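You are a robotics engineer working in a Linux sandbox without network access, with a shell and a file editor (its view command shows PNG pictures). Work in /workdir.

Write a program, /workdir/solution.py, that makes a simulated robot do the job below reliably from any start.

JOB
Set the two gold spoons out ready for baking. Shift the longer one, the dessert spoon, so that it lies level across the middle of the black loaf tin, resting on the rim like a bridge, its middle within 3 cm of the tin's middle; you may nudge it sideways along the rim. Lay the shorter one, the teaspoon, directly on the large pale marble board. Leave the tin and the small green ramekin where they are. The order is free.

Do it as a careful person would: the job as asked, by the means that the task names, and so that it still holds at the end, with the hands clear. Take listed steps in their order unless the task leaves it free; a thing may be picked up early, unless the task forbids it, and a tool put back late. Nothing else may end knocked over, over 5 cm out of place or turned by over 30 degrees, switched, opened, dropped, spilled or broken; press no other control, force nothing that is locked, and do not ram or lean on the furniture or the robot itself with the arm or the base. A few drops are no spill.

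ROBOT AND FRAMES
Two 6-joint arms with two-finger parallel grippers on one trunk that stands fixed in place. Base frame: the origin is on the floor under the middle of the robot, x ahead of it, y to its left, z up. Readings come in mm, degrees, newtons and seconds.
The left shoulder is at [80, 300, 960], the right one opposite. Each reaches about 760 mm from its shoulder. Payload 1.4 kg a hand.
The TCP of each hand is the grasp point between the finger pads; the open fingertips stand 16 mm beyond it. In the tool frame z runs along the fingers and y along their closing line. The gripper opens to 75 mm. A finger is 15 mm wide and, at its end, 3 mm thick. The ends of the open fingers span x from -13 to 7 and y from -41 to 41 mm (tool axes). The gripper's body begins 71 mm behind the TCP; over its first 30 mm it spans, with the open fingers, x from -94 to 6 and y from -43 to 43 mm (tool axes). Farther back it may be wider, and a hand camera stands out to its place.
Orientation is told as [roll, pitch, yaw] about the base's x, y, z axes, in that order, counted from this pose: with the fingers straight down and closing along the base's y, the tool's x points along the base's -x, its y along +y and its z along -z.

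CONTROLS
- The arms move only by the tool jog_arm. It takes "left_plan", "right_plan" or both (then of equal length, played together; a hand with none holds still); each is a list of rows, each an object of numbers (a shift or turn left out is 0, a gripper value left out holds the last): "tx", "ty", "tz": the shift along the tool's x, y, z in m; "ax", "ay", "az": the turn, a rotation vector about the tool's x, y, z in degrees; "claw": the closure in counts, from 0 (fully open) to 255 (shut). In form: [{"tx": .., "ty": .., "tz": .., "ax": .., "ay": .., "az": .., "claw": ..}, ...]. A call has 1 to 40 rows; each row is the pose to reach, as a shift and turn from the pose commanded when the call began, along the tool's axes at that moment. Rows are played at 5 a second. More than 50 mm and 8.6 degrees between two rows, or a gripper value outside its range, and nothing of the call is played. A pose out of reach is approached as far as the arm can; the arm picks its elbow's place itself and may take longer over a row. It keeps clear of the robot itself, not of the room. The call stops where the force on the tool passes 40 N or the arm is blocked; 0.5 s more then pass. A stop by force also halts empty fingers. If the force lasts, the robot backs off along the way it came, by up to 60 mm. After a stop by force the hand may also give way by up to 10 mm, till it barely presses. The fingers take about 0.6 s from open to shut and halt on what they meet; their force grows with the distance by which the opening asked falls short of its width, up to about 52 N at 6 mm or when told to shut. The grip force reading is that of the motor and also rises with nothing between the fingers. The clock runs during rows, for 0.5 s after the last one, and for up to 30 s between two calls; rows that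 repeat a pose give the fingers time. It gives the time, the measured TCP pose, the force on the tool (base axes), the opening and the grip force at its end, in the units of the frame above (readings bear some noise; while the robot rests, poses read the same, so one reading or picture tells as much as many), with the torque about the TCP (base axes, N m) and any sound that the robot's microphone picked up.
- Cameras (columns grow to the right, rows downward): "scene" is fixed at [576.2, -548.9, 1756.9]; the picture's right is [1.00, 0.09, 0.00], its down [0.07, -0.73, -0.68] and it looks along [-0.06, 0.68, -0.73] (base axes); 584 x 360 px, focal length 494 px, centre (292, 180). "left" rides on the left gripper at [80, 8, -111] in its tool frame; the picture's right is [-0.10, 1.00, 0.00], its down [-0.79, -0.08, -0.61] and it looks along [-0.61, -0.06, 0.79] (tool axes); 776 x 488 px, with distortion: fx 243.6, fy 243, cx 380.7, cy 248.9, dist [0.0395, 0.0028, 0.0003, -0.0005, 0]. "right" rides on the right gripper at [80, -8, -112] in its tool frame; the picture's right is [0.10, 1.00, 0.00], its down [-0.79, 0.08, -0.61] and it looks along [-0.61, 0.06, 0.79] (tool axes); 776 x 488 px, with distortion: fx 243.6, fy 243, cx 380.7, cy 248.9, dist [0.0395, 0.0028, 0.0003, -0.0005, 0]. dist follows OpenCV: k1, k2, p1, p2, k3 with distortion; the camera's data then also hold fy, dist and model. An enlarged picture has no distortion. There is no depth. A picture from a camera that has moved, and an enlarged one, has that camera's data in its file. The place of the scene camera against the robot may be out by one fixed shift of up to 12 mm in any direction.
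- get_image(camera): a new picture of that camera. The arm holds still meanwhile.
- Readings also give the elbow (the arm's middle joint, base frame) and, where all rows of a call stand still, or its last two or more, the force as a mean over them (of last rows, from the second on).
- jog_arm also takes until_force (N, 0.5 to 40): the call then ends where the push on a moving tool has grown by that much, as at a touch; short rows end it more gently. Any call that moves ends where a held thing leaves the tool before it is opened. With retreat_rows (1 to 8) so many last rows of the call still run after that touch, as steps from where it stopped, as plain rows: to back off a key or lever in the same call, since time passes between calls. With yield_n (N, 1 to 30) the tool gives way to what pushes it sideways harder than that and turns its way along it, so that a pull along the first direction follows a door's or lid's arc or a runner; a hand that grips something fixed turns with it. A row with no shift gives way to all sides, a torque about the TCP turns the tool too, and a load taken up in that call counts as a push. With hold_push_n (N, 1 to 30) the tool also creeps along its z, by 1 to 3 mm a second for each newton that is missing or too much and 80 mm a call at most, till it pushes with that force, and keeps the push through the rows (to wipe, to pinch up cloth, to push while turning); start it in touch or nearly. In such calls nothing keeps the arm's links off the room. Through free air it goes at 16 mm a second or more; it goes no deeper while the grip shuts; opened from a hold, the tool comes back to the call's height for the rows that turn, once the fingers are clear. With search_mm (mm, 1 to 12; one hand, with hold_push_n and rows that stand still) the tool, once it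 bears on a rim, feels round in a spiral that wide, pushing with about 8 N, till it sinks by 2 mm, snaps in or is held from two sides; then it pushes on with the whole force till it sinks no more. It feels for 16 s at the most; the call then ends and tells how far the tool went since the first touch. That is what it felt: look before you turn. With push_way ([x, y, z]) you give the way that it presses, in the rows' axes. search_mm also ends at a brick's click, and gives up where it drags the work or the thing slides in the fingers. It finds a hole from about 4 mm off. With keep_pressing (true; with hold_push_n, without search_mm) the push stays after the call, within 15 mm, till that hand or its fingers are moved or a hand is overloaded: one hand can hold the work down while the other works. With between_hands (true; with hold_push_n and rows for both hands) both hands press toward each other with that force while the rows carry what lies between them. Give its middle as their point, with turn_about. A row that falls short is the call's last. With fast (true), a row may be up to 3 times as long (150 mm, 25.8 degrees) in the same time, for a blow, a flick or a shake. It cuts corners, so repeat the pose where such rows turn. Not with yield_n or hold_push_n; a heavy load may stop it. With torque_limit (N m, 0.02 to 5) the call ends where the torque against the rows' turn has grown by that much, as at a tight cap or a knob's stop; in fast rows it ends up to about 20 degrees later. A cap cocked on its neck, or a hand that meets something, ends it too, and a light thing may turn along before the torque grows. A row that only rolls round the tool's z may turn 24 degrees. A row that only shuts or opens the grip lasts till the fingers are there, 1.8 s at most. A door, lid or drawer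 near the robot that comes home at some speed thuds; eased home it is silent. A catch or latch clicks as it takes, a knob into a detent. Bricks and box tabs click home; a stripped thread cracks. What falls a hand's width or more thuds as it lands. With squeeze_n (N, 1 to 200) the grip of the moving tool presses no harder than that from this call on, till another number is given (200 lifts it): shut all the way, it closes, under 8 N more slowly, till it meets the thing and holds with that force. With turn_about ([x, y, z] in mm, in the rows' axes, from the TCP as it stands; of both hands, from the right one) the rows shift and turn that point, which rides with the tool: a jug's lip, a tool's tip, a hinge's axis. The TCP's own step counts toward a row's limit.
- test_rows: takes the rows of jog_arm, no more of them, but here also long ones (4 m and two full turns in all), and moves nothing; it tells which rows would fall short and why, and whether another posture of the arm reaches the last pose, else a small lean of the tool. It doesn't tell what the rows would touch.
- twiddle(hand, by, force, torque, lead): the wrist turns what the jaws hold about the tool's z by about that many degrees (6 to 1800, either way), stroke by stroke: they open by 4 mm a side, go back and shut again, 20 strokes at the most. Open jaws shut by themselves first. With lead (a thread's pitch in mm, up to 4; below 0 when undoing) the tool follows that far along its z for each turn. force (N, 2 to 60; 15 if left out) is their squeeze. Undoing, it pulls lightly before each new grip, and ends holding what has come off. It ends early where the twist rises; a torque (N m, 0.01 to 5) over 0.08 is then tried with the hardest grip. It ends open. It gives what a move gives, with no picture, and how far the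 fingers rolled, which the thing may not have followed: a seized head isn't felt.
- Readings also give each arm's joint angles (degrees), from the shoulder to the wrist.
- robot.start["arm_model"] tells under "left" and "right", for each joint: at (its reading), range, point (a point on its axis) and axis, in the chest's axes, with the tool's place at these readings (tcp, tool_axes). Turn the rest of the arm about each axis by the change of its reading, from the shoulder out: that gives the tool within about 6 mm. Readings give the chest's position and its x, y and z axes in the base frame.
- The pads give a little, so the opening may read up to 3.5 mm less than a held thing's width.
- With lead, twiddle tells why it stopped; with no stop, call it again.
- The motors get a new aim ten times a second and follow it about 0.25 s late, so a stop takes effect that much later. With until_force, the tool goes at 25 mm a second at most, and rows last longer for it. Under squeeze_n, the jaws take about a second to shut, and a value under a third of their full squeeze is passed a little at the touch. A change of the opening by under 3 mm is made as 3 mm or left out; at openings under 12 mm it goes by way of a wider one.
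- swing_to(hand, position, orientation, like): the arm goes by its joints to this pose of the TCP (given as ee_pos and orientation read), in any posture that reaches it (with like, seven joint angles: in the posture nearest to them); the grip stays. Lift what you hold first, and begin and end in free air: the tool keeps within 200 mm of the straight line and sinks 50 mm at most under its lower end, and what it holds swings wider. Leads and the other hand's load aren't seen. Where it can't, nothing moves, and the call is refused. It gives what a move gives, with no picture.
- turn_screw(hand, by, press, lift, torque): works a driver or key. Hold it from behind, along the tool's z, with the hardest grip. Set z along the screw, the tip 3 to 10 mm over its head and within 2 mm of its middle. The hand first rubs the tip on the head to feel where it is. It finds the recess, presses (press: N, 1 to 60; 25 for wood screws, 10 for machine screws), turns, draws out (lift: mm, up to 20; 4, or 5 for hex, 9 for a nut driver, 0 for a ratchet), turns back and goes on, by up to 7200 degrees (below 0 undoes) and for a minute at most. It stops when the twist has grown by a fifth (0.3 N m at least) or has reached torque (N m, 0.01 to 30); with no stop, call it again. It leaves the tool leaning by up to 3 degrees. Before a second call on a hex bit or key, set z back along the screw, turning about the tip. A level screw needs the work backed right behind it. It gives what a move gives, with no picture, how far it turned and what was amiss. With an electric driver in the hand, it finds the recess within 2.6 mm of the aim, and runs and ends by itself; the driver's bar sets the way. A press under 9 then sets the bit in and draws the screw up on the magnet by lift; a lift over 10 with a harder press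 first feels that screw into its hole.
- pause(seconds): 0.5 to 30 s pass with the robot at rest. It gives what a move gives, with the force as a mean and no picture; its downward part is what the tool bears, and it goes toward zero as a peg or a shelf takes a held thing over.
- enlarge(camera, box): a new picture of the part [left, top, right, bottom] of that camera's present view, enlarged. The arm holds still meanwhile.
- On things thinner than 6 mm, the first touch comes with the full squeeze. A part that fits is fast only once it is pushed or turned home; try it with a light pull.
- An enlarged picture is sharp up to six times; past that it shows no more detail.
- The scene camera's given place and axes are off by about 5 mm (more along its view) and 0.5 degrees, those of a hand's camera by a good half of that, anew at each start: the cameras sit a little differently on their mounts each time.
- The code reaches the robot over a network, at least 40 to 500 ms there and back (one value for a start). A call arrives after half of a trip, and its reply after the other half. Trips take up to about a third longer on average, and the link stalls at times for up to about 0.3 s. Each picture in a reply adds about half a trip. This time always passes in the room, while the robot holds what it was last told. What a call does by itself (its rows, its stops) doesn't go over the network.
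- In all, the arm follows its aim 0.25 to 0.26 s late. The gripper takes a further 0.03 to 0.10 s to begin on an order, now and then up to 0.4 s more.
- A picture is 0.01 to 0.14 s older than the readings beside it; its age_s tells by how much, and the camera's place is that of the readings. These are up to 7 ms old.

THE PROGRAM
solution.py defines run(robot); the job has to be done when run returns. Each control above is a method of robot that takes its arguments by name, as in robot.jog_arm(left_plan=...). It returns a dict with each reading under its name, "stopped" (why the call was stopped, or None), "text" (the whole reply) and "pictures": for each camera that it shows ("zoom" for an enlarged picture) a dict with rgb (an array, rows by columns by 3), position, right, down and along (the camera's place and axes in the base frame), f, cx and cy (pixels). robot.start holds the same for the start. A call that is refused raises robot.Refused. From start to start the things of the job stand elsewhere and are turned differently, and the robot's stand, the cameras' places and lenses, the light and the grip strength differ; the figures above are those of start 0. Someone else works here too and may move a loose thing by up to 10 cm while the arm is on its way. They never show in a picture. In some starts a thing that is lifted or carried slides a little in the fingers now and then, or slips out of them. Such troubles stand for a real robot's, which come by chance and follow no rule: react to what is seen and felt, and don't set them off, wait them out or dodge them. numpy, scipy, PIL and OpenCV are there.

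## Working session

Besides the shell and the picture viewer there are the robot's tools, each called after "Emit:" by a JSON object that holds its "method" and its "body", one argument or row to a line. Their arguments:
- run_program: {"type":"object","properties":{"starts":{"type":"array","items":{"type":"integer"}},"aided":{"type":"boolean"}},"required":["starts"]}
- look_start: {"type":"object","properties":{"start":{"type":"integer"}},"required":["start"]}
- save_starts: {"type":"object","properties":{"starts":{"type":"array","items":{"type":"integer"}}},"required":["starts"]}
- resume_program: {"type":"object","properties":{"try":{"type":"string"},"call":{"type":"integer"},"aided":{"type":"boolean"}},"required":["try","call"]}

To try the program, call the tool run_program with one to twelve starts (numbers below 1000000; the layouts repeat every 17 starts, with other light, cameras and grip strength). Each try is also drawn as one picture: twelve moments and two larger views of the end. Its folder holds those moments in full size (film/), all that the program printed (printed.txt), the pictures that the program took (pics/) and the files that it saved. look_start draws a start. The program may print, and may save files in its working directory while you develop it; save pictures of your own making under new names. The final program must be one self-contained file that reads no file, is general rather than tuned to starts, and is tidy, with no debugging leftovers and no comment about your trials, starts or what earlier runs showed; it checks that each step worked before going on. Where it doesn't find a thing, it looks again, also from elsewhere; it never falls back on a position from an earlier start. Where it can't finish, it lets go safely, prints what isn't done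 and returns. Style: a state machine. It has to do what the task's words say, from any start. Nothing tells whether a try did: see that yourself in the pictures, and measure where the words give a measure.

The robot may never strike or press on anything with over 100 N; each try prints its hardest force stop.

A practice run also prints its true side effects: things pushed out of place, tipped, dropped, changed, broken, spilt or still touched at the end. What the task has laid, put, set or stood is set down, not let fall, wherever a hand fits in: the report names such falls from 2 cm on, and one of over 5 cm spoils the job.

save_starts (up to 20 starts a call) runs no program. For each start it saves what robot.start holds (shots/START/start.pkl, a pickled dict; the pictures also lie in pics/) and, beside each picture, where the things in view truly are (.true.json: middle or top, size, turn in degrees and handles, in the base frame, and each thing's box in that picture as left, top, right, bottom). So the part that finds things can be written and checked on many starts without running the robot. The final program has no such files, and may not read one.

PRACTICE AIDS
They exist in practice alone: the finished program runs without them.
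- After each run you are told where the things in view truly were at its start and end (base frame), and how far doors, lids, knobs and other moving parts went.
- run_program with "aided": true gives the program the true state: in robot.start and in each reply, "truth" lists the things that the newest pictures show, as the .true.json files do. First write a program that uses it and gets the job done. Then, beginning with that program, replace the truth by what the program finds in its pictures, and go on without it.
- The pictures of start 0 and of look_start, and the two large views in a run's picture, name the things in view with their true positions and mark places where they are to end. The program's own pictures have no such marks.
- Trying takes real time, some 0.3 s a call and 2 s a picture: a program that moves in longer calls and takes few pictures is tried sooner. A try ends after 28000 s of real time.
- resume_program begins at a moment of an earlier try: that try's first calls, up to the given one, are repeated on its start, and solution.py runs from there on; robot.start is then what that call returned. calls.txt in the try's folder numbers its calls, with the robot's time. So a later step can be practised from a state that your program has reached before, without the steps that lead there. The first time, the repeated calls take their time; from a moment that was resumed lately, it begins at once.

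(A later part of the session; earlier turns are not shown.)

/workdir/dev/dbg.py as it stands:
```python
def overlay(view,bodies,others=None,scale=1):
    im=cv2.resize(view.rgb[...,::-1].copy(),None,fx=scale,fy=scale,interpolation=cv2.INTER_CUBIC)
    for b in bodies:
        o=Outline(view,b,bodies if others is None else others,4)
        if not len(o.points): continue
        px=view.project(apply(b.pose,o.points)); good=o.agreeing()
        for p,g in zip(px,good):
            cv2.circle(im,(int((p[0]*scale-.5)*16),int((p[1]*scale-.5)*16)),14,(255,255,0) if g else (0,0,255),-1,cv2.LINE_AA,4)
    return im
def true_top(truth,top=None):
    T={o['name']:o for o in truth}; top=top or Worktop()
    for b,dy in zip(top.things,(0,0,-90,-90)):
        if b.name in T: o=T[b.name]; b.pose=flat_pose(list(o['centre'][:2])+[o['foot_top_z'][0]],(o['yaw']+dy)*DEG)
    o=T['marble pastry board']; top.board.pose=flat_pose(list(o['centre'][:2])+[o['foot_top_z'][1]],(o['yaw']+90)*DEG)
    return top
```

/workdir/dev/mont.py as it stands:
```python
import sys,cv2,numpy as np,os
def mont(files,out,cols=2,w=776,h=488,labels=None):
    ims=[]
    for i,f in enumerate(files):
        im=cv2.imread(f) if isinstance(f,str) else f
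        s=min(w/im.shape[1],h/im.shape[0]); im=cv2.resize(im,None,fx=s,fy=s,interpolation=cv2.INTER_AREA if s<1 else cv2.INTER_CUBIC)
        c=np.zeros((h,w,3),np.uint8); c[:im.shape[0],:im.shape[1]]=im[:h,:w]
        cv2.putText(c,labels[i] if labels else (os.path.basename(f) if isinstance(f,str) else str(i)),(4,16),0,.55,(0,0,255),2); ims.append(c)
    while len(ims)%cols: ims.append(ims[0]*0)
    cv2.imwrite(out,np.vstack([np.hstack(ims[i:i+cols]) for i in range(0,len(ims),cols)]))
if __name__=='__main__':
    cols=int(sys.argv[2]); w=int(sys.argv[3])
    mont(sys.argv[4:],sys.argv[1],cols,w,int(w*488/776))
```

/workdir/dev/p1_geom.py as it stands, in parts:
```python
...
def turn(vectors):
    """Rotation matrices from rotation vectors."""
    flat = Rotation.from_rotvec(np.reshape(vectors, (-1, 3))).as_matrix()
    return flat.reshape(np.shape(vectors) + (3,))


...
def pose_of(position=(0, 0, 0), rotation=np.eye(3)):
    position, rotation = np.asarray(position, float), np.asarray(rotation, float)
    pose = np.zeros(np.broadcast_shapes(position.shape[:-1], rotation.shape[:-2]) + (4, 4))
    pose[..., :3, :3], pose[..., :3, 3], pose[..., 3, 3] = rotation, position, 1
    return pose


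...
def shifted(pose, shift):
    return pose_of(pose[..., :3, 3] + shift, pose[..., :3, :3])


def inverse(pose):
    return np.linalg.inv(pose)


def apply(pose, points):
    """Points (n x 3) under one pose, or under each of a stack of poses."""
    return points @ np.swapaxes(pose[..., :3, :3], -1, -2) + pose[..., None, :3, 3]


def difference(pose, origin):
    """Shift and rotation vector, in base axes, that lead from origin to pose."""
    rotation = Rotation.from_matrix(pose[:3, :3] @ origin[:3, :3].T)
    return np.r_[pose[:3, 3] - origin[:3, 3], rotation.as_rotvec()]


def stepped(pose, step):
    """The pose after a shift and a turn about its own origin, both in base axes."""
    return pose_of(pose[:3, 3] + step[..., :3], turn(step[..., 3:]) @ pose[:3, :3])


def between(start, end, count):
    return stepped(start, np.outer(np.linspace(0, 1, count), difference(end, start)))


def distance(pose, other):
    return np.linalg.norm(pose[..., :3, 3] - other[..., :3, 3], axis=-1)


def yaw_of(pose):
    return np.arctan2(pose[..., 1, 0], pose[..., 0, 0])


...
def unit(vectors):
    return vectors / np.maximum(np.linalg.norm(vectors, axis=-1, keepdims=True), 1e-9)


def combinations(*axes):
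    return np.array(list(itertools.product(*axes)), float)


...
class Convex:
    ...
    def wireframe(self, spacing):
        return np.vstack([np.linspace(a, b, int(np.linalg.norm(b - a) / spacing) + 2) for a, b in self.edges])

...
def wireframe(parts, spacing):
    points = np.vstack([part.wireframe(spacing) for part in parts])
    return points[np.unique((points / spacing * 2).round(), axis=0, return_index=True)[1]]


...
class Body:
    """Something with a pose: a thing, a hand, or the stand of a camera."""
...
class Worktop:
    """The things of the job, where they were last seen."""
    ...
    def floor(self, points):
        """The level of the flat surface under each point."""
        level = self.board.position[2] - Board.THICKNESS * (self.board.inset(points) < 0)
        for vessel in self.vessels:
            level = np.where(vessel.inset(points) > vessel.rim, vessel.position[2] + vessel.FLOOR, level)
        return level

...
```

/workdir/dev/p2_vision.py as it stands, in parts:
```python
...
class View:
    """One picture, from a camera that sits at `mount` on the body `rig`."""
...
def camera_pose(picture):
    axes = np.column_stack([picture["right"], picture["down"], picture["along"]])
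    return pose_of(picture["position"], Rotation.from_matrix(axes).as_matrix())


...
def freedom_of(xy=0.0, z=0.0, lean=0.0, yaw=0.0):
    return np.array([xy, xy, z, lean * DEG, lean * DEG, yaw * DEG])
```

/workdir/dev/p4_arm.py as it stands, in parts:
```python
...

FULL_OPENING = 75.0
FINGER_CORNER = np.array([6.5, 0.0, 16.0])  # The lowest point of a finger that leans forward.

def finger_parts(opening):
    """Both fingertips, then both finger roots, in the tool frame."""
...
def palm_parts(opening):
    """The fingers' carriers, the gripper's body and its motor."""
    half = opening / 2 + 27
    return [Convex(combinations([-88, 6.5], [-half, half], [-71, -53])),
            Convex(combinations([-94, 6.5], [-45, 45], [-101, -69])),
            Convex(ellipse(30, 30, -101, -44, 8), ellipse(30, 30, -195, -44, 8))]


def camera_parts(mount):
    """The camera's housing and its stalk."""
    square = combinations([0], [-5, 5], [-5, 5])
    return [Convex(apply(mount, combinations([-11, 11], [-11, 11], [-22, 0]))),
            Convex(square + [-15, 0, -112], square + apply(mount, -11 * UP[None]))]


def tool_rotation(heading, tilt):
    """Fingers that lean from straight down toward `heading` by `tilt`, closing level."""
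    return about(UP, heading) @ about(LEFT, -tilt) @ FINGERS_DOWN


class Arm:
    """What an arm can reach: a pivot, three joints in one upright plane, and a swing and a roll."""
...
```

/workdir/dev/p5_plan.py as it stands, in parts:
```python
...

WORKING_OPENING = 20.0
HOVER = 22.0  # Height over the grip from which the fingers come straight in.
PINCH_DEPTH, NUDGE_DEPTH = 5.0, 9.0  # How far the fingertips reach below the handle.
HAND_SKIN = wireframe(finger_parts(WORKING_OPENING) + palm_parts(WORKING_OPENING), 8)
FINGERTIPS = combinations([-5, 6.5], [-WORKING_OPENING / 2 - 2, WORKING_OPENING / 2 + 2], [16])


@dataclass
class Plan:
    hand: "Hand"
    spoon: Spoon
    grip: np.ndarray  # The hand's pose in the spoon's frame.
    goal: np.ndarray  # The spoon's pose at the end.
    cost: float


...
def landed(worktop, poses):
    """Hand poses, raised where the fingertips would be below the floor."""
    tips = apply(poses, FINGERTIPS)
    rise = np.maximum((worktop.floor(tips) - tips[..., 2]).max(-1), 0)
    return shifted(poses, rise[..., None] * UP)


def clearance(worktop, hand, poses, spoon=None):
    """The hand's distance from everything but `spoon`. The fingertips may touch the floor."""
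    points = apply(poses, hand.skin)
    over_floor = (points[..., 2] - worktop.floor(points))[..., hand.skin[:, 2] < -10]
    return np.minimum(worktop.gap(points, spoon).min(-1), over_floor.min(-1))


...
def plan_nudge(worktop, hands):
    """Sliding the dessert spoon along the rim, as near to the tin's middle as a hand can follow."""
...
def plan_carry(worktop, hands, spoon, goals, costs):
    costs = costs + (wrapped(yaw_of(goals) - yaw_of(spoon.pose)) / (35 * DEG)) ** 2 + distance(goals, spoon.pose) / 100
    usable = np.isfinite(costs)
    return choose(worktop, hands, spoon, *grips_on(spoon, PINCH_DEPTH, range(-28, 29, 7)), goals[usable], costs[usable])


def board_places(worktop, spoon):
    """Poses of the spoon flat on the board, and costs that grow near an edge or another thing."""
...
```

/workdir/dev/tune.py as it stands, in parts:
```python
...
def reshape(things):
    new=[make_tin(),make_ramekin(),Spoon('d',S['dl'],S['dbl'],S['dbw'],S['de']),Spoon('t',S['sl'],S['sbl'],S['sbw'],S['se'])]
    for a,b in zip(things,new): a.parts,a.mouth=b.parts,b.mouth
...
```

```bash
cd /workdir/dev; cat >> p4_arm.py <<'E'


class Setback(Exception):
    """A step did not go as planned."""


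class Hand(Body):
    """A gripper. Its pose is the arm's reading, corrected by what its camera last saw."""

    def __init__(self, robot, side):
        super().__init__(side)
        self.robot, self.arm = robot, Arm(robot.start, side)
        self.reading = self.pose
        self._take(robot.start)
        self.home = self.reading
        self.mount = self._find_mount(robot.start["pictures"][side])
        self.skin = np.vstack([HAND_SKIN, wireframe(camera_parts(self.mount), 8)])
        self.handicap = 0.0  # Grows with each setback, so that the other hand gets a turn.

    def _take(self, reply):
        rotation = Rotation.from_euler("xyz", reply[f"{self.name}_orientation"], degrees=True)
        error = self.error
        self.reading = pose_of(reply[f"{self.name}_ee_pos"], rotation.as_matrix() @ FINGERS_DOWN)
        self.pose = stepped(self.reading, error)
        self.opening = reply[f"{self.name}_grip_width"]
        self.parts = finger_parts(self.opening) + palm_parts(self.opening)

    def _find_mount(self, picture):
        """The camera's pose in the tool frame, refined by where the fingers show in its picture."""
        camera = Body("camera", pose=inverse(self.reading) @ camera_pose(picture))
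        fingers, palm = Body("fingers", parts=self.parts[:4]), Body("palm", parts=self.parts[4:])
        fit([(View(picture, camera, pose_of()), fingers, [palm])],
            {camera: freedom_of(3, 3, 0.3, 0.3)}, (12, 8, 5, 3, 3))
        return camera.pose

    @property
    def error(self):
        return difference(self.pose, self.reading)

    def as_read(self, poses):
        """What the arm would read with the hand at these poses."""
        return pose_of(poses[..., :3, 3] - self.error[:3], turn(-self.error[3:]) @ poses[..., :3, :3])

    def slack(self, poses):
        return self.arm.slack(self.as_read(poses))

    def view(self):
        return View(self.robot.get_image(camera=self.name)["pictures"][self.name], self, self.mount)

    def _play(self, rows, **options):
        reply = self.robot.jog_arm(**{f"{self.name}_plan": rows}, **options)
        self._take(reply)
        if reply["stopped"]:
            raise Setback(f"the {self.name} arm stopped: {reply['stopped']}")

    def move(self, *targets, pace=30.0):
        """Goes straight from target to target, by about `pace` mm a row."""
        rows = []
        for start, end in itertools.pairwise([self.pose, *targets]):
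            shift, angle = np.linalg.norm(difference(end, start).reshape(2, 3), axis=1)
            count = int(max(shift, 300 * angle) / pace) + 2
            for pose in self.as_read(between(start, end, count)[1:]):
                shift, angle = difference(pose, self.reading).reshape(2, 3) @ self.reading[:3, :3]
                values = np.r_[shift / 1000, angle / DEG].tolist()
                rows.append(dict(zip(("tx", "ty", "tz", "ax", "ay", "az"), values)))
        self._play(rows)
        if distance(self.pose, targets[-1]) > 30:
            raise Setback(f"the {self.name} arm fell short")

    def settle(self, target, tolerance=1.2):
        """Takes up what the soft joints leave of the way to the target."""
        for _ in range(5):
            if np.abs(difference(target, self.pose) * [1, 1, 1, 50, 50, 50]).max() < tolerance:
                break
            self.move(target, pace=8)

    def creep(self, target, stride=15.0, tolerance=1.2):
        """Follows the straight line to the target closely, in short calls."""
        for pose in between(self.pose, target, int(distance(self.pose, target) / stride) + 2)[1:]:
            self.move(pose, pace=6)
        self.settle(target, tolerance)

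    def open_to(self, opening, **options):
        self._play([{"claw": round(255 * (1 - opening / FULL_OPENING))}] * 3, **options)
E
python3 - <<'E'
s=open('/workdir/dev/p5_plan.py').read()
a=s.index("WORKING_OPENING = 20.0"); b=s.index("@dataclass")
s=s[:a]+'''HOVER = 22.0  # Height over the grip from which the fingers come straight in.
PINCH_DEPTH, NUDGE_DEPTH = 5.0, 9.0  # How far the fingertips reach below the handle.


'''+s[b:]
s=s.replace('hand: "Hand"','hand: Hand')
s+='''

def route(worktop, hand, target, margin, held=None):
    """Two poses, over the hand and over the target and as low as can be, with a clear way between them."""
    if held is not None:
        load = apply(inverse(hand.pose) @ held.pose, held.skin)
    for rise, drop in sorted(itertools.product(range(0, 130, 6), repeat=2), key=lambda pair: 2 * pair[0] + pair[1]):
        path = between(shifted(hand.pose, rise * UP), shifted(target, drop * UP), 16)
        if hand.slack(path[1:]).min() < 0:
            continue
        if held is not None:
            points = apply(path, load)
            if min(worktop.gap(points, held).min(), (points[..., 2] - worktop.floor(points)).min()) < margin:
                continue
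        if clearance(worktop, hand, path, held).min() >= margin:
            return path[0], path[-1]
    raise Setback("there is no clear way")
'''
open('/workdir/dev/p5_plan.py','w').write(s)
s=open('/workdir/dev/p4_arm.py').read()
s=s.replace("FULL_OPENING = 75.0\n","FULL_OPENING, WORKING_OPENING = 75.0, 20.0\n")
s=s.replace("def tool_rotation(",'''HAND_SKIN = wireframe(finger_parts(WORKING_OPENING) + palm_parts(WORKING_OPENING), 8)
FINGERTIPS = combinations([-5, 6.5], [-WORKING_OPENING / 2 - 2, WORKING_OPENING / 2 + 2], [16])


def tool_rotation(''')
open('/workdir/dev/p4_arm.py','w').write(s)
E
cat > p6_job.py <<'E'

# ---------------------------------------------------------------------------- the job

class State(enum.Enum):
    SURVEY = enum.auto()
    CHOOSE = enum.auto()
    APPROACH = enum.auto()
    STRADDLE = enum.auto()
    NUDGE = enum.auto()
    PICK_UP = enum.auto()
    CARRY = enum.auto()
    SET_DOWN = enum.auto()
    LET_GO = enum.auto()
    WITHDRAW = enum.auto()
    FINISHED = enum.auto()


class Job:
    def __init__(self, robot):
        self.robot = robot
        self.worktop = Worktop()
        self.hands = [Hand(robot, side) for side in ("left", "right")]
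        self.plan = None
        self.todo = list(self.worktop.spoons)

    def run(self):
        state = State.SURVEY
        while state is not State.FINISHED:
            try:
                state = getattr(self, state.name.lower())()
            except (Setback, self.robot.Refused) as trouble:
                print(f"{state.name}: {trouble}")
                state = State.FINISHED if state is State.WITHDRAW else State.WITHDRAW if state in (State.APPROACH, State.LET_GO) else State.LET_GO

    def survey(self):
        true_top(self.robot.get_image(camera="scene")["truth"], self.worktop)
        return State.CHOOSE

    def make_plan(self, spoon, hands):
        if spoon is self.worktop.dessert_spoon:
            return plan_nudge(self.worktop, hands)
        return plan_carry(self.worktop, hands, spoon, *board_places(self.worktop, spoon))

    def choose(self):
        if not self.todo:
            return State.FINISHED
        self.plan = self.make_plan(self.todo.pop(0), self.hands)
        return State.APPROACH

    @property
    def cruising_height(self):
        return self.worktop.tin.top + 85

    def ready_pose(self, hand):
        outward = unit((hand.home[:3, 3] - hand.arm.pivot) * (AHEAD + LEFT))
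        position = (hand.arm.pivot + 230 * outward) * (AHEAD + LEFT) + self.cruising_height * UP
        return pose_of(position, tool_rotation(np.arctan2(outward[1], outward[0]), 25 * DEG))

    def lookout(self, hand, pose):
        outward = unit((pose[:3, 3] - hand.arm.pivot) * (AHEAD + LEFT))
        rise = self.cruising_height - pose[2, 3]
        for lean in np.arange(0, 40, 3) * DEG:
            lookout = stepped(pose, np.r_[rise * (UP - 0.6 * outward), lean * np.cross(outward, UP)])
            if hand.slack(lookout) > 8 * DEG:
                break
        return lookout

    def grip_pose(self, height=0.0):
        plan = self.plan
        pose = landed(self.worktop, plan.spoon.pose @ plan.grip)
        way_out = unit(np.cross(plan.spoon.pose[:3, 0], pose[:3, 1]))
        return shifted(pose, height * np.sign(way_out[2]) * way_out)

    def locate(self, wide=False):
        hand, spoon, things = self.plan.hand, self.plan.spoon, self.worktop.things
        view = hand.view()
        sightings = [(view, thing, things + [hand]) for thing in things]
        if wide:
            fit(sightings, {hand: freedom_of(10, 10, 4, 4)}, (40, 30, 22, 16, 10, 6))
        else:
            fit(sightings, {hand: freedom_of(3, 3, 1, 1)}, (16, 10, 6))
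        return fit(sightings, {hand: freedom_of(3, 3, 1, 1), spoon: freedom_of(1.5, 0.5, 0.5, 1)}, (6, 4, 3))

    def approach(self):
        hand = self.plan.hand
        hand.open_to(WORKING_OPENING)
        hand.move(self.ready_pose(hand))
        hand.move(self.lookout(hand, self.grip_pose()))
        self.locate(wide=True)
        self.plan = self.make_plan(self.plan.spoon, [hand])
        return State.STRADDLE

    def straddle(self):
        hand = self.plan.hand
        hand.move(*route(self.worktop, hand, shifted(self.grip_pose(HOVER), 12 * UP), 15), pace=20)
        hand.creep(self.grip_pose(HOVER), tolerance=2)
        self.locate()
        hand.settle(self.grip_pose(HOVER))
        hand.creep(self.grip_pose(), stride=12)
        self.locate()
        hand.settle(self.grip_pose())
        return State.NUDGE if self.plan.spoon is self.worktop.dessert_spoon else State.PICK_UP

    def nudge(self):
        plan, hand = self.plan, self.plan.hand
        hand.open_to(12)
        hand.creep(plan.goal @ plan.grip)
        plan.spoon.pose = hand.pose @ inverse(plan.grip)
        self.locate()
        if abs(plan.grip[2, 1]) < 0.35:
            hand.open_to(0, squeeze_n=8)
            self.locate()
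        return State.LET_GO

    def pick_up(self):
        plan, hand = self.plan, self.plan.hand
        hand.open_to(0, squeeze_n=20)
        if not 2 < hand.opening < 12:
            raise Setback("missed")
        self.held = inverse(hand.pose) @ plan.spoon.pose
        return State.CARRY

    def carry(self):
        plan, hand = self.plan, self.plan.hand
        up, over = route(self.worktop, hand, landed(self.worktop, plan.goal @ plan.grip), 9, plan.spoon)
        hand.creep(up, tolerance=2)
        plan.spoon.pose = hand.pose @ self.held
        self.locate()
        hand.creep(over, stride=30, tolerance=2)
        plan.spoon.pose = hand.pose @ self.held
        self.locate()
        return State.SET_DOWN

    def set_down(self):
        plan, hand = self.plan, self.plan.hand
        hand.creep(landed(self.worktop, plan.goal @ plan.grip))
        plan.spoon.pose = hand.pose @ self.held
        self.locate()
        return State.LET_GO

    def let_go(self):
        hand = self.plan.hand
        hand.open_to(WORKING_OPENING, squeeze_n=200)
        way_out = unit(np.cross(self.plan.spoon.pose[:3, 0], hand.pose[:3, 1]))
        hand.creep(shifted(hand.pose, HOVER * np.sign(way_out[2]) * way_out), stride=12, tolerance=4)
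        return State.WITHDRAW

    def withdraw(self):
        hand = self.plan.hand
        lookout = self.lookout(hand, hand.pose)
        hand.move(*route(self.worktop, hand, lookout, 12), lookout, pace=20)
        hand.move(self.ready_pose(hand))
        return State.SURVEY


def run(robot):
    Job(robot).run()
E
cat > hook.py <<'E'

# DEV HOOKS
import pickle,time
np.set_printoptions(precision=1,suppress=True,linewidth=200)
LOG=[]; TR=open('trace.txt','w')
def tr(*a): print(*a,file=TR,flush=True)
def _wrap():
    play=Hand._play
    def _play(self,rows,**o):
        jog=self.robot.jog_arm
        try: return play(self,rows,**o)
        finally:
            r=self.last
            tr('   jog',r['t'],self.name[0],len(rows),'pos',self.position,'w',self.opening,'F',np.array(r[self.name+'_force']),r['stopped'] or '', 'SHORT' if 'out of reach' in r['text'] else '', r.get('sound',''), [l for l in r['text'].splitlines() if 'sound' in l.lower() or 'hear' in l.lower()] or '')
    Hand._play=_play
    take=Hand._take
    def _take(self,r): self.last=r; take(self,r)
    Hand._take=_take
    mv=Hand.move
    def move(self,*t,**k):
        mv(self,*t,**k); e=difference(self.pose,t[-1]); tr('        miss',e[:3],e[3:]/DEG)
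    Hand.move=move
    view=Hand.view
    def _view(self):
        r=self.robot.get_image(camera=self.name); self.lastview=View(r['pictures'][self.name],self,self.mount); self.truth=r.get('truth'); return self.lastview
    Hand.view=_view
    loc=Job.locate
    def locate(self,*a,**k):
        try:
            r=None; r=loc(self,*a,**k); return r
        finally:
            h=self.plan.hand; e=h.error; sp=self.plan.spoon; g=inverse(sp.pose)@h.pose; d=difference(g,self.plan.grip)
            tr(' LOOK',len(LOG),'err',e[:3],e[3:]/DEG,'grip off',d[:3],d[3:]/DEG,r and [f'{x:.2f}/{n}' for x,n in r],'spoon',sp.position,round(yaw_of(sp.pose)/DEG,1),[(o['centre'],o['yaw'],o['tilt']) for o in h.truth or [] if o['name']==sp.name])
            T=self.worktop.things; cv2.imwrite(f'look{len(LOG):02}.jpg',overlay(h.lastview,T,T+[h],1.5)); LOG.append(0)
    Job.locate=locate
    for st in State:
        n=st.name.lower()
        if hasattr(Job,n):
            def mk(f,n):
                def g(self):
                    tr('STATE',n); t=time.process_time(); r=f(self); p=self.plan
                    if n in('choose','approach') and p:
                        z=p.grip[:3,2]; tr(f"  plan {p.spoon.name} {p.hand.name} cost {p.cost:.1f} tilt {np.degrees(np.arcsin(z[0])):.0f} roll {np.degrees(np.arctan2(z[1],-z[2])):.0f} along {(p.grip@[.5,0,12,1])[0]:.0f} goal",p.goal[:3,3],round(yaw_of(p.goal)/DEG))
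                    tr(f'  cpu {time.process_time()-t:.1f}'); return r
                return g
            setattr(Job,n,mk(getattr(Job,n),n))
_wrap()
E
cat > build.sh <<'E'
#!/bin/bash
cd /workdir/dev
if [ "$1" = final ]; then cat p[0-9]_*.py > ../solution.py; else cat p[0-9]_*.py dbg.py hook.py > ../solution.py; fi
python3 -c "compile(open('../solution.py').read(),'s','exec')" && wc -l ../solution.py
E
chmod +x build.sh; ./build.sh
```

```text
974 ../solution.py
```

Emit:
{"method": "run_program", "body": {
  "starts": [1],
  "aided": true
}}

```text
start 1: the program ran to its end; ended at 83 s after 69 calls; force stops 0; side effects: none; picture: runs/006_start1/film.png
truly, at the start (base frame, mm): dessert spoon middle [604.0, -178.0, 999.0], turned 121.0 degrees; loaf tin middle [560.0, -106.0, 961.0], turned 121.0 degrees; teaspoon middle [466.0, 71.0, 972.0], turned 121.0 degrees; marble pastry board middle [596.0, 9.0, 918.0], turned 34.0 degrees; ramekin middle [466.0, 71.0, 947.0], turned 31.0 degrees; radio volume knob middle [700.0, 314.0, 1042.0], turned to 0.0 degrees (shut 0.0, open 210.0); radio middle [756.0, 291.0, 972.0], turned -27.0 degrees; radio cord middle [767.0, 370.0, 964.0]; dishwasher door middle [505.0, -82.0, 524.0], turned to 0.0 degrees (shut 0.0, open 88.0); radio tuning knob middle [807.0, 259.0, 1042.0], turned to 0.0 degrees (shut 0.0, open 240.0)
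truly, at the end (base frame, mm): dessert spoon middle [560.0, -103.0, 999.0], turned 121.0 degrees; loaf tin middle [560.0, -106.0, 961.0], turned 121.0 degrees; teaspoon middle [549.0, 163.0, 929.0], turned 108.0 degrees; marble pastry board middle [596.0, 9.0, 918.0], turned 34.0 degrees; ramekin middle [466.0, 71.0, 947.0], turned 31.0 degrees; radio volume knob middle [700.0, 314.0, 1042.0], turned to 0.0 degrees (shut 0.0, open 210.0)
truly, parts that move: radio volume knob turns from 0 (shut) to 210 (open) degrees: 0 at the start, 0 to 0 on the way, 0 at the end; dishwasher door turns from 0 (shut) to 88 (open) degrees: 0 at the start, 0 to 0 on the way, 0 at the end; radio tuning knob turns from 0 (shut) to 240 (open) degrees: 0 at the start, 0 to 0 on the way, 0 at the end
```

```bash
cd /workdir/runs/006_start1; cat trace.txt; python3 ../../dev/mont.py /tmp/a.png 3 640 look*.jpg
```

```text
STATE survey
  cpu 0.0
STATE choose
  plan dessert spoon right cost 0.4 tilt 41 roll 0 along -10 goal [ 561.9 -104.8  996. ] 31
  cpu 1.0
STATE approach
   jog 2.9 r 3 pos [ 396.7 -301.6  884.3] w 19.5 F [ 0.7 -0.7 -0.6]    
   jog 5.0 r 8 pos [ 291.7 -300.7 1078.1] w 19.5 F [2.2 0.2 0. ]    
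        miss [ 1.6  0.  -2.9] [0.1 0.1 0.2]
   jog 7.6 r 10 pos [ 539.9 -199.9 1084.8] w 19.5 F [-9.5 -1.3 -6.6]    
        miss [-3.1 -2.9  3.8] [-0.4 -0.2 -0.7]
 LOOK 0 err [-2.6 -1.2  5.9] [-0.7 -2.1 -0.1] grip off [-50.7  15.   87.4] [-2.1 -1.4 -0.8] ['0.87/213', '0.97/30', '0.93/69', '0.88/24'] spoon [ 603.9 -178.6  996. ] 31.0 [([604.0, -178.0, 999.0], 121.0, 0)]
  plan dessert spoon right cost 0.4 tilt 41 roll 0 along -10 goal [ 561.9 -104.8  996. ] 31
  cpu 1.5
STATE straddle
   jog 10.7 r 5 pos [ 589.  -186.5 1039.6] w 19.5 F [-11.6  -1.9  -5.9]    
        miss [0.5 1.3 2.3] [-0.  -0.2  0.3]
   jog 11.9 r 3 pos [ 589.6 -187.  1014.4] w 19.5 F [9.  1.7 2.9]    
        miss [  1.1   0.8 -10.9] [-0.2  1.3  0.3]
   jog 12.8 r 2 pos [ 587.9 -187.4 1024.5] w 19.5 F [3.3 1.4 0.4]    
        miss [-0.6  0.4 -0.8] [0.1 0.1 0.2]
 LOOK 1 err [-0.7 -0.3  4.3] [-0.1 -2.2  0.6] grip off [ 1.7  0.4 19.5] [ 0.5 -0.5  0.9] ['0.93/215', '0.00/0', '0.88/89', '0.00/0'] spoon [ 604.  -178.5  996.1] 31.0 [([604.0, -178.0, 999.0], 121.0, 0)]
   jog 14.0 r 1 pos [ 589.2 -188.  1023.8] w 19.5 F [ 0.1 -0.2 -1.1]    
        miss [ 0.6 -0.3 -1.6] [ 0.1 -0.1  0.1]
   jog 14.8 r 1 pos [ 589.4 -187.9 1026.6] w 19.5 F [ 2.6 -1.1 -2. ]    
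        miss [ 0.8 -0.2  1.2] [ 0.1 -0.3  0.1]
   jog 15.9 r 2 pos [ 588.7 -187.8 1021.8] w 19.5 F [7.2 1.3 3.1]    
        miss [-0.3  0.   6.8] [ 0.1 -0.2 -0.3]
   jog 17.3 r 4 pos [ 587.8 -187.4 1000.9] w 19.5 F [7.4 1.  2.9]    
        miss [-0.8  0.4 -2.5] [ 0.1  0.2 -0.2]
   jog 18.1 r 1 pos [ 588.  -187.8 1000.9] w 19.5 F [ 2.7  0.6 -0.1]    
        miss [-0.6 -0.  -2.5] [-0.   0.2  0.1]
   jog 18.9 r 1 pos [ 588.6 -188.  1003.9] w 19.5 F [-4.6 -0.4 -3.6]    
        miss [ 0.  -0.2  0.5] [-0. -0. -0.]
 LOOK 2 err [-0.9 -1.   4.7] [-0.2 -2.3  0.4] grip off [-0.7 -0.7  0.7] [-0.1 -0.1 -0.2] ['0.90/197', '0.00/0', '0.94/81', '0.00/0'] spoon [ 604.1 -178.4  996.1] 31.1 [([604.0, -178.0, 999.0], 121.0, 0)]
  cpu 0.7
STATE nudge
   jog 20.6 r 3 pos [ 588.6 -188.7 1004.7] w 12.5 F [-2.2 -0.8 -3.4]    
   jog 21.7 r 3 pos [ 582.9 -177.6 1005.4] w 12.5 F [7.8 0.5 3. ]    
        miss [ 1.3 -1.3  0.9] [-0.  -0.   0.1]
   jog 22.9 r 3 pos [ 574.4 -163.3 1004.2] w 12.5 F [6.4 0.4 1.6]    
        miss [-0.2  0.5 -0.1] [-0.1 -0.1 -0. ]
   jog 24.1 r 3 pos [ 567.6 -151.2 1003.8] w 12.5 F [10.9  1.1  3.8]    
        miss [ 0.1  0.2 -0.2] [-0.1 -0.1 -0. ]
   jog 25.2 r 3 pos [ 561.1 -139.3 1004.3] w 12.5 F [5.1 1.3 1. ]    
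        miss [ 0.6 -0.3  0.5] [-0.1 -0.1 -0.1]
   jog 26.4 r 3 pos [ 553.8 -127.1 1003.7] w 12.5 F [2.8 1.  0.4]    
        miss [ 0.3 -0.5  0.1] [-0.  -0.1  0.4]
   jog 27.7 r 3 pos [ 545.5 -113.4 1002.2] w 12.5 F [ 2.  -0.3  0.2]    
        miss [-1.   0.7 -1.2] [ 0.1  0.2 -0.1]
 LOOK 3 err [-4.1 -0.6  5.9] [-0.6 -2.1 -0.1] grip off [-3.1  2.3  0.8] [-0.3  0.1 -1. ] ['0.92/304', '0.38/21', '0.69/70', '0.33/12'] spoon [ 561.5 -104.   995.1] 31.4 [([561.0, -105.0, 999.0], 122.0, 0)]
   jog 29.6 r 3 pos [ 542.2 -112.9 1003.5] w 6.7 F [4.5 1.2 0.8]    
 LOOK 4 err [-3.1 -2.3  5.9] [-0.3 -1.9  0.7] grip off [-3.1 -0.   0.8] [-0.   0.  -0.2] ['0.92/307', '0.05/21', '0.66/65', '0.18/11'] spoon [ 561.2 -103.6  995.1] 31.4 [([560.0, -103.0, 1000.0], 121.0, 0)]
  cpu 0.8
STATE let_go
   jog 32.0 r 3 pos [ 543.6 -115.3 1003.4] w 19.7 F [0.6 0.4 0.1]    
   jog 33.0 r 2 pos [ 542.9 -113.7 1016.9] w 19.7 F [-7.  -3.3 -4.5]    
        miss [-0.8  1.6  2.5] [ 0.1 -0.4  0.1]
   jog 34.0 r 2 pos [ 543.1 -114.3 1032.1] w 19.7 F [-10.3  -3.   -5.2]    
        miss [-0.7  1.   6.7] [ 0.3 -0.7 -0. ]
   jog 34.8 r 1 pos [ 544.  -114.9 1028.7] w 19.7 F [0.2 0.  1.8]    
        miss [0.2 0.4 3.3] [ 0.1 -0.1 -0.2]
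  cpu 0.0
STATE withdraw
   jog 36.6 r 6 pos [ 517.2 -125.1 1067.2] w 19.7 F [-0.1 -0.1 -1.9]    
        miss [  2.5   1.  -13.8] [-0.5  1.3 -0. ]
   jog 39.2 r 10 pos [ 289.8 -302.1 1085.7] w 19.7 F [4.1 1.8 2.9]    
        miss [-0.3 -1.4  4.7] [ 0.4 -1.3  0. ]
  cpu 0.0
STATE survey
  cpu 0.0
STATE choose
  plan teaspoon left cost 1.8 tilt 32 roll 0 along -8 goal [553.  158.5 926. ] 19
  cpu 0.8
STATE approach
   jog 41.6 l 3 pos [393.8 301.  888.3] w 20.0 F [ 0.4  0.1 -0.2]    
   jog 43.9 l 8 pos [ 293.1  299.8 1077.2] w 20.0 F [ 0.2  0.3 -4.3]    
        miss [ 3.  -0.8 -3.8] [-0.   0.4 -0.1]
   jog 46.1 l 8 pos [ 398.7   99.1 1086.7] w 20.0 F [-3.6  5.8 -6.3]    
        miss [-3.8  3.9  5.7] [-0.3 -0.6  0. ]
 LOOK 5 err [-5.1 -8.3  6.2] [-2.1 -3.2  2.2] grip off [-38.4  54.7 112.9] [-11.8  -6.5   2. ] ['0.98/106', '0.98/90', '0.97/31', '1.00/53'] spoon [466.3  70.9 968.1] 31.2 [([466.0, 71.0, 972.0], 121.0, 0)]
  plan teaspoon left cost 1.9 tilt 35 roll 0 along -8 goal [553.  158.5 926. ] 19
  cpu 1.1
STATE straddle
   jog 49.2 l 7 pos [ 451.8   61.2 1015.8] w 20.0 F [-3.7  2.3 -0.7]    
        miss [-2.5 -2.4  1.9] [-0.3 -0.3 -0.1]
   jog 50.4 l 3 pos [455.4  61.5 999.2] w 20.0 F [ 3.7 -4.3  1.8]    
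        miss [ 1.1 -2.1 -2.7] [0.2 0.3 0. ]
   jog 51.2 l 1 pos [456.1  63.  997.7] w 20.0 F [ 8.3 -8.   3.9]    
        miss [ 1.8 -0.6 -4.2] [ 0.3  0.4 -0. ]
   jog 52.1 l 1 pos [454.3  64.4 999.5] w 20.0 F [-1.2 -0.2 -2. ]    
        miss [-0.   0.8 -2.4] [ 0.1  0.2 -0.1]
   jog 52.9 l 1 pos [ 454.    64.7 1003. ] w 20.0 F [-2.8  1.1 -3.7]    
        miss [-0.3  1.1  1.1] [0.1 0.2 0. ]
 LOOK 6 err [-4.  -9.3  4.2] [-1.6 -3.4  2.5] grip off [ 0.7 -0.4 21.1] [ 0.5 -0.3  0.1] ['0.97/114', '0.97/117', '0.58/36', '1.00/68'] spoon [466.1  71.  968.1] 31.4 [([466.0, 71.0, 972.0], 121.0, 0)]
   jog 54.4 l 2 pos [455.3  63.6 989.9] w 20.0 F [ 5.5 -5.9  3.1]    
        miss [ 0.6 -0.1 -0.6] [0.2 0.2 0.2]
   jog 55.4 l 2 pos [454.3  64.5 980.7] w 20.0 F [ 4.1 -4.8  1.9]    
        miss [0.1 0.8 0.8] [ 0.2 -0.2  0.2]
 LOOK 7 err [-4.  -8.9  4.2] [-1.7 -3.3  2.5] grip off [0.1 1.1 0.8] [-0.  -0.2 -0.1] ['0.95/107', '0.98/105', '1.00/30', '0.98/64'] spoon [466.7  71.2 968.1] 31.7 [([466.0, 71.0, 972.0], 121.0, 0)]
  cpu 0.9
STATE pick_up
   jog 57.8 l 3 pos [453.6  65.4 980.3] w 6.5 F [-1.1  1.2  0.2]    
  cpu 0.0
STATE carry
   jog 59.1 l 3 pos [453.6  65.1 995.9] w 6.5 F [-3.5  1.8 -3.4]    
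        miss [ 0.  -0.3  3.6] [-0.3 -0.5 -0. ]
   jog 59.9 l 1 pos [453.5  65.5 996.3] w 6.5 F [-6.2  4.6 -3.8]    
        miss [-0.1  0.1  4. ] [-0.1 -0.3  0. ]
   jog 60.7 l 1 pos [454.3  64.8 995.2] w 6.5 F [ 1.1 -0.7  1.8]    
        miss [ 0.7 -0.6  2.9] [-0.3 -0.5 -0. ]
   jog 61.5 l 1 pos [453.6  65.9 992.2] w 6.5 F [ 0.4 -0.4  2. ]    
        miss [ 0.   0.5 -0.1] [-0.1 -0.2 -0. ]
 LOOK 8 err [-3.9 -9.4  4.4] [-1.5 -3.4  3. ] grip off [-0.3  0.8  0.6] [-0.1 -0.2  0.6] ['0.96/112', '0.98/121', '0.62/32', '0.90/42'] spoon [466.3  72.2 980. ] 31.6 [([465.0, 73.0, 984.0], 121.0, 1)]
   jog 63.4 l 5 pos [471.   82.7 989.2] w 6.5 F [-2.8  1.8  0. ]    
        miss [ 0.1 -0.4 -4.1] [ 0.7  0.8 -0. ]
   jog 65.0 l 5 pos [488.5 101.3 986.8] w 6.5 F [ 2.6 -2.5  0.7]    
        miss [ 0.3  0.5 -7.4] [ 0.3  1.  -0.1]
   jog 66.5 l 5 pos [503.1 118.6 991.3] w 6.5 F [ 2.  -1.2 -0.1]    
        miss [-2.3  0.  -3.7] [-0.2  0.4  0.1]
   jog 68.1 l 5 pos [ 521.2  136.2 1006.9] w 6.5 F [-5.8  2.5 -2.9]    
        miss [-1.4 -0.1 11. ] [-0.5 -1.1  0.1]
   jog 69.7 l 5 pos [539.8 154.4 998.3] w 6.5 F [-3.1  0.4 -1.4]    
        miss [-0.   0.4  1.5] [ 0.3 -0.1  0.1]
 LOOK 9 err [ 0.4 -8.2  3.2] [-1.4 -4.6  2.1] grip off [ 3.8  0.7 -1. ] [-0.4 -1.3 -0.6] ['0.39/33', '0.42/106', '0.83/6', '0.49/45'] spoon [554.  158.3 986.2] 19.1 [([553.0, 163.0, 992.0], 108.0, 0)]
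  cpu 0.9
STATE set_down
   jog 71.3 l 3 pos [545.2 154.4 982.3] w 6.5 F [ 3.4 -3.1  2. ]    
        miss [ 2.2 -0.8 -1.2] [-0.  -0.2 -0.3]
   jog 72.5 l 3 pos [541.3 154.5 963.7] w 6.5 F [ 6.4 -2.2  1. ]    
        miss [-0.7 -0.3 -6.3] [ 0.3  0.7 -0.1]
   jog 73.5 l 2 pos [541.6 154.9 955.1] w 6.5 F [ 7.1 -2.7  2. ]    
        miss [ 0.7  0.5 -1.3] [ 0.   0.3 -0.1]
   jog 74.7 l 3 pos [539.4 154.6 942.1] w 6.5 F [ 8.  -3.2  2. ]    
        miss [-0.4  0.6 -0.8] [ 0.1 -0.  -0.3]
 LOOK 10 err [ 2.2 -5.5  4.2] [-1.4 -3.7  1.7] grip off [2.3 3.9 1.4] [ 0.   0.8 -0.6] ['0.56/18', '0.88/136', '0.00/0', '0.23/43'] spoon [553.5 157.5 929.8] 19.1 [([549.0, 163.0, 937.0], 108.0, 1)]
  cpu 0.3
STATE let_go
   jog 76.8 l 3 pos [540.9 157.3 942.7] w 19.5 F [ 0.6  1.2 -0.5]    
   jog 77.8 l 2 pos [541.6 155.8 955.5] w 19.5 F [ 5.3 -2.1  0. ]    
        miss [ 0.7 -1.4  1.8] [-0.3 -0.3  0.2]
   jog 78.8 l 2 pos [541.  157.6 962.4] w 19.5 F [-1.   0.8 -3.5]    
        miss [ 0.1  0.5 -2.3] [-0.2 -0.2  0.3]
  cpu 0.0
STATE withdraw
   jog 81.2 l 9 pos [ 473.8  179.9 1081.2] w 19.5 F [ 1.1  1.4 -2.5]    
        miss [1.  2.1 0.2] [ 0.   0.3 -0.2]
   jog 83.4 l 8 pos [ 291.   300.1 1086. ] w 19.5 F [ 3.2 -2.1  4.3]    
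        miss [ 0.9 -0.5  5. ] [-0.1 -1.3  0.6]
  cpu 0.0
STATE survey
  cpu 0.0
STATE choose
  plan teaspoon left cost 1.9 tilt 35 roll 0 along -8 goal [553.  158.5 926. ] 19
  cpu 0.0
```

View /tmp/a.png

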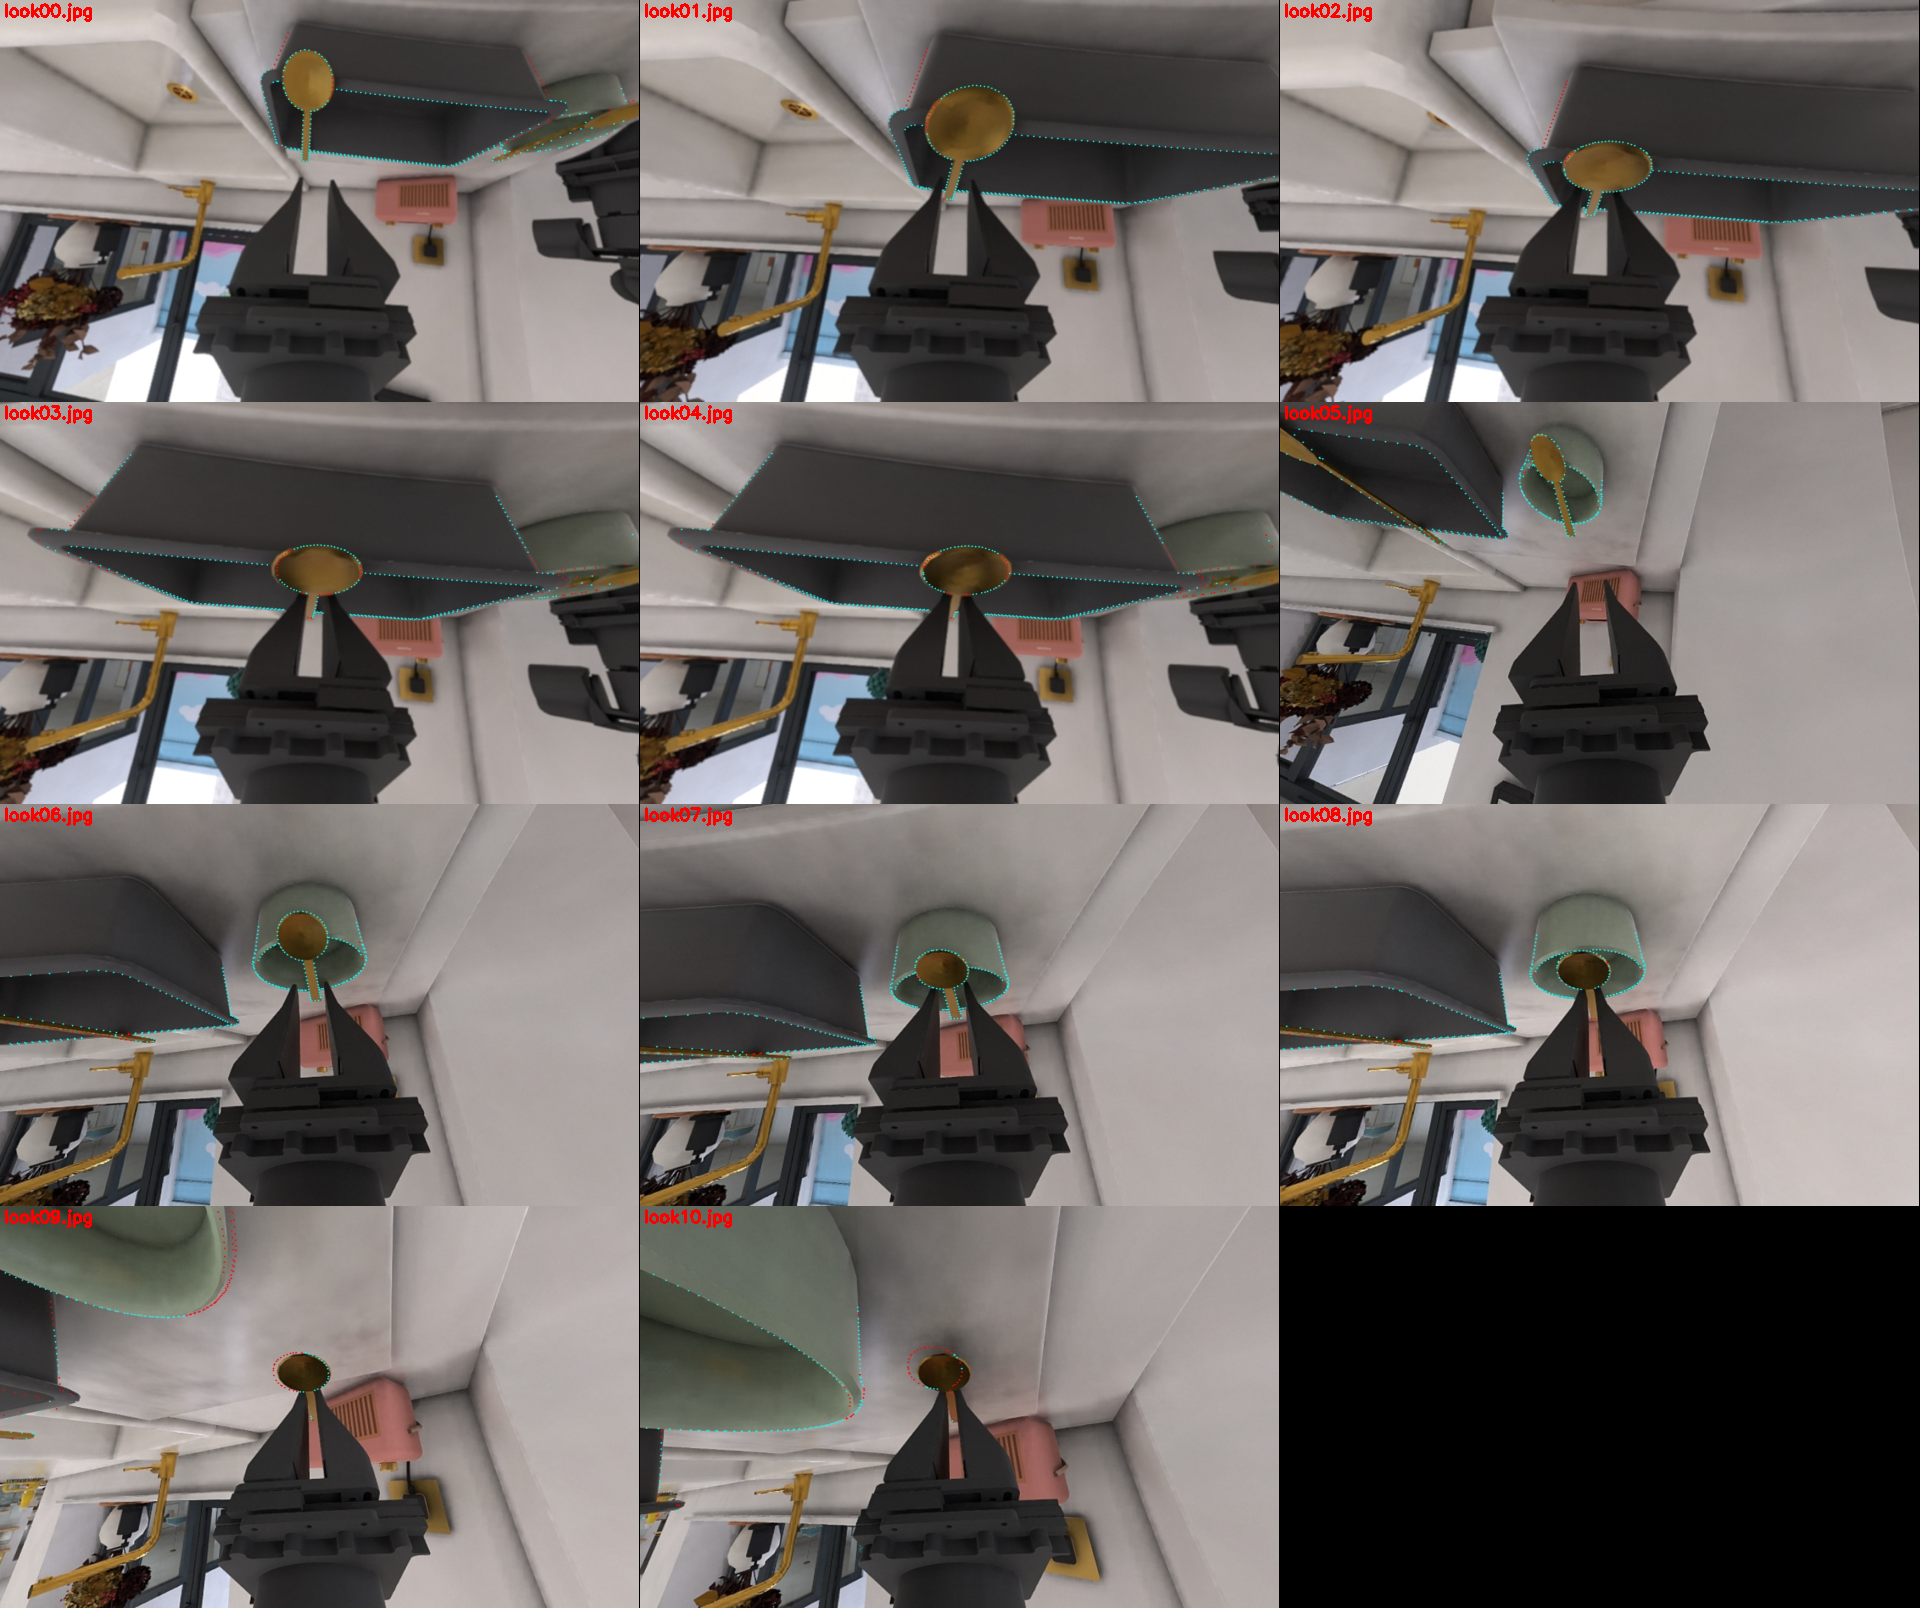

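```bash
cd /workdir/dev; cat >> hook.py <<'E'
_run=run
class Spy:
    def __init__(s,r): s.r=r; s.start=r.start; s.Refused=r.Refused; s.calls=[('start',{},r.start)]
    def __getattr__(s,n):
        def f(**k):
            r=getattr(s.r,n)(**k); s.calls.append((n,k,r)); return r
        return f
def run(robot):
    s=Spy(robot)
    try: _run(s)
    finally: pickle.dump(s.calls,open('log.pkl','wb'))
E
./build.sh
```

```text
985 ../solution.py
```

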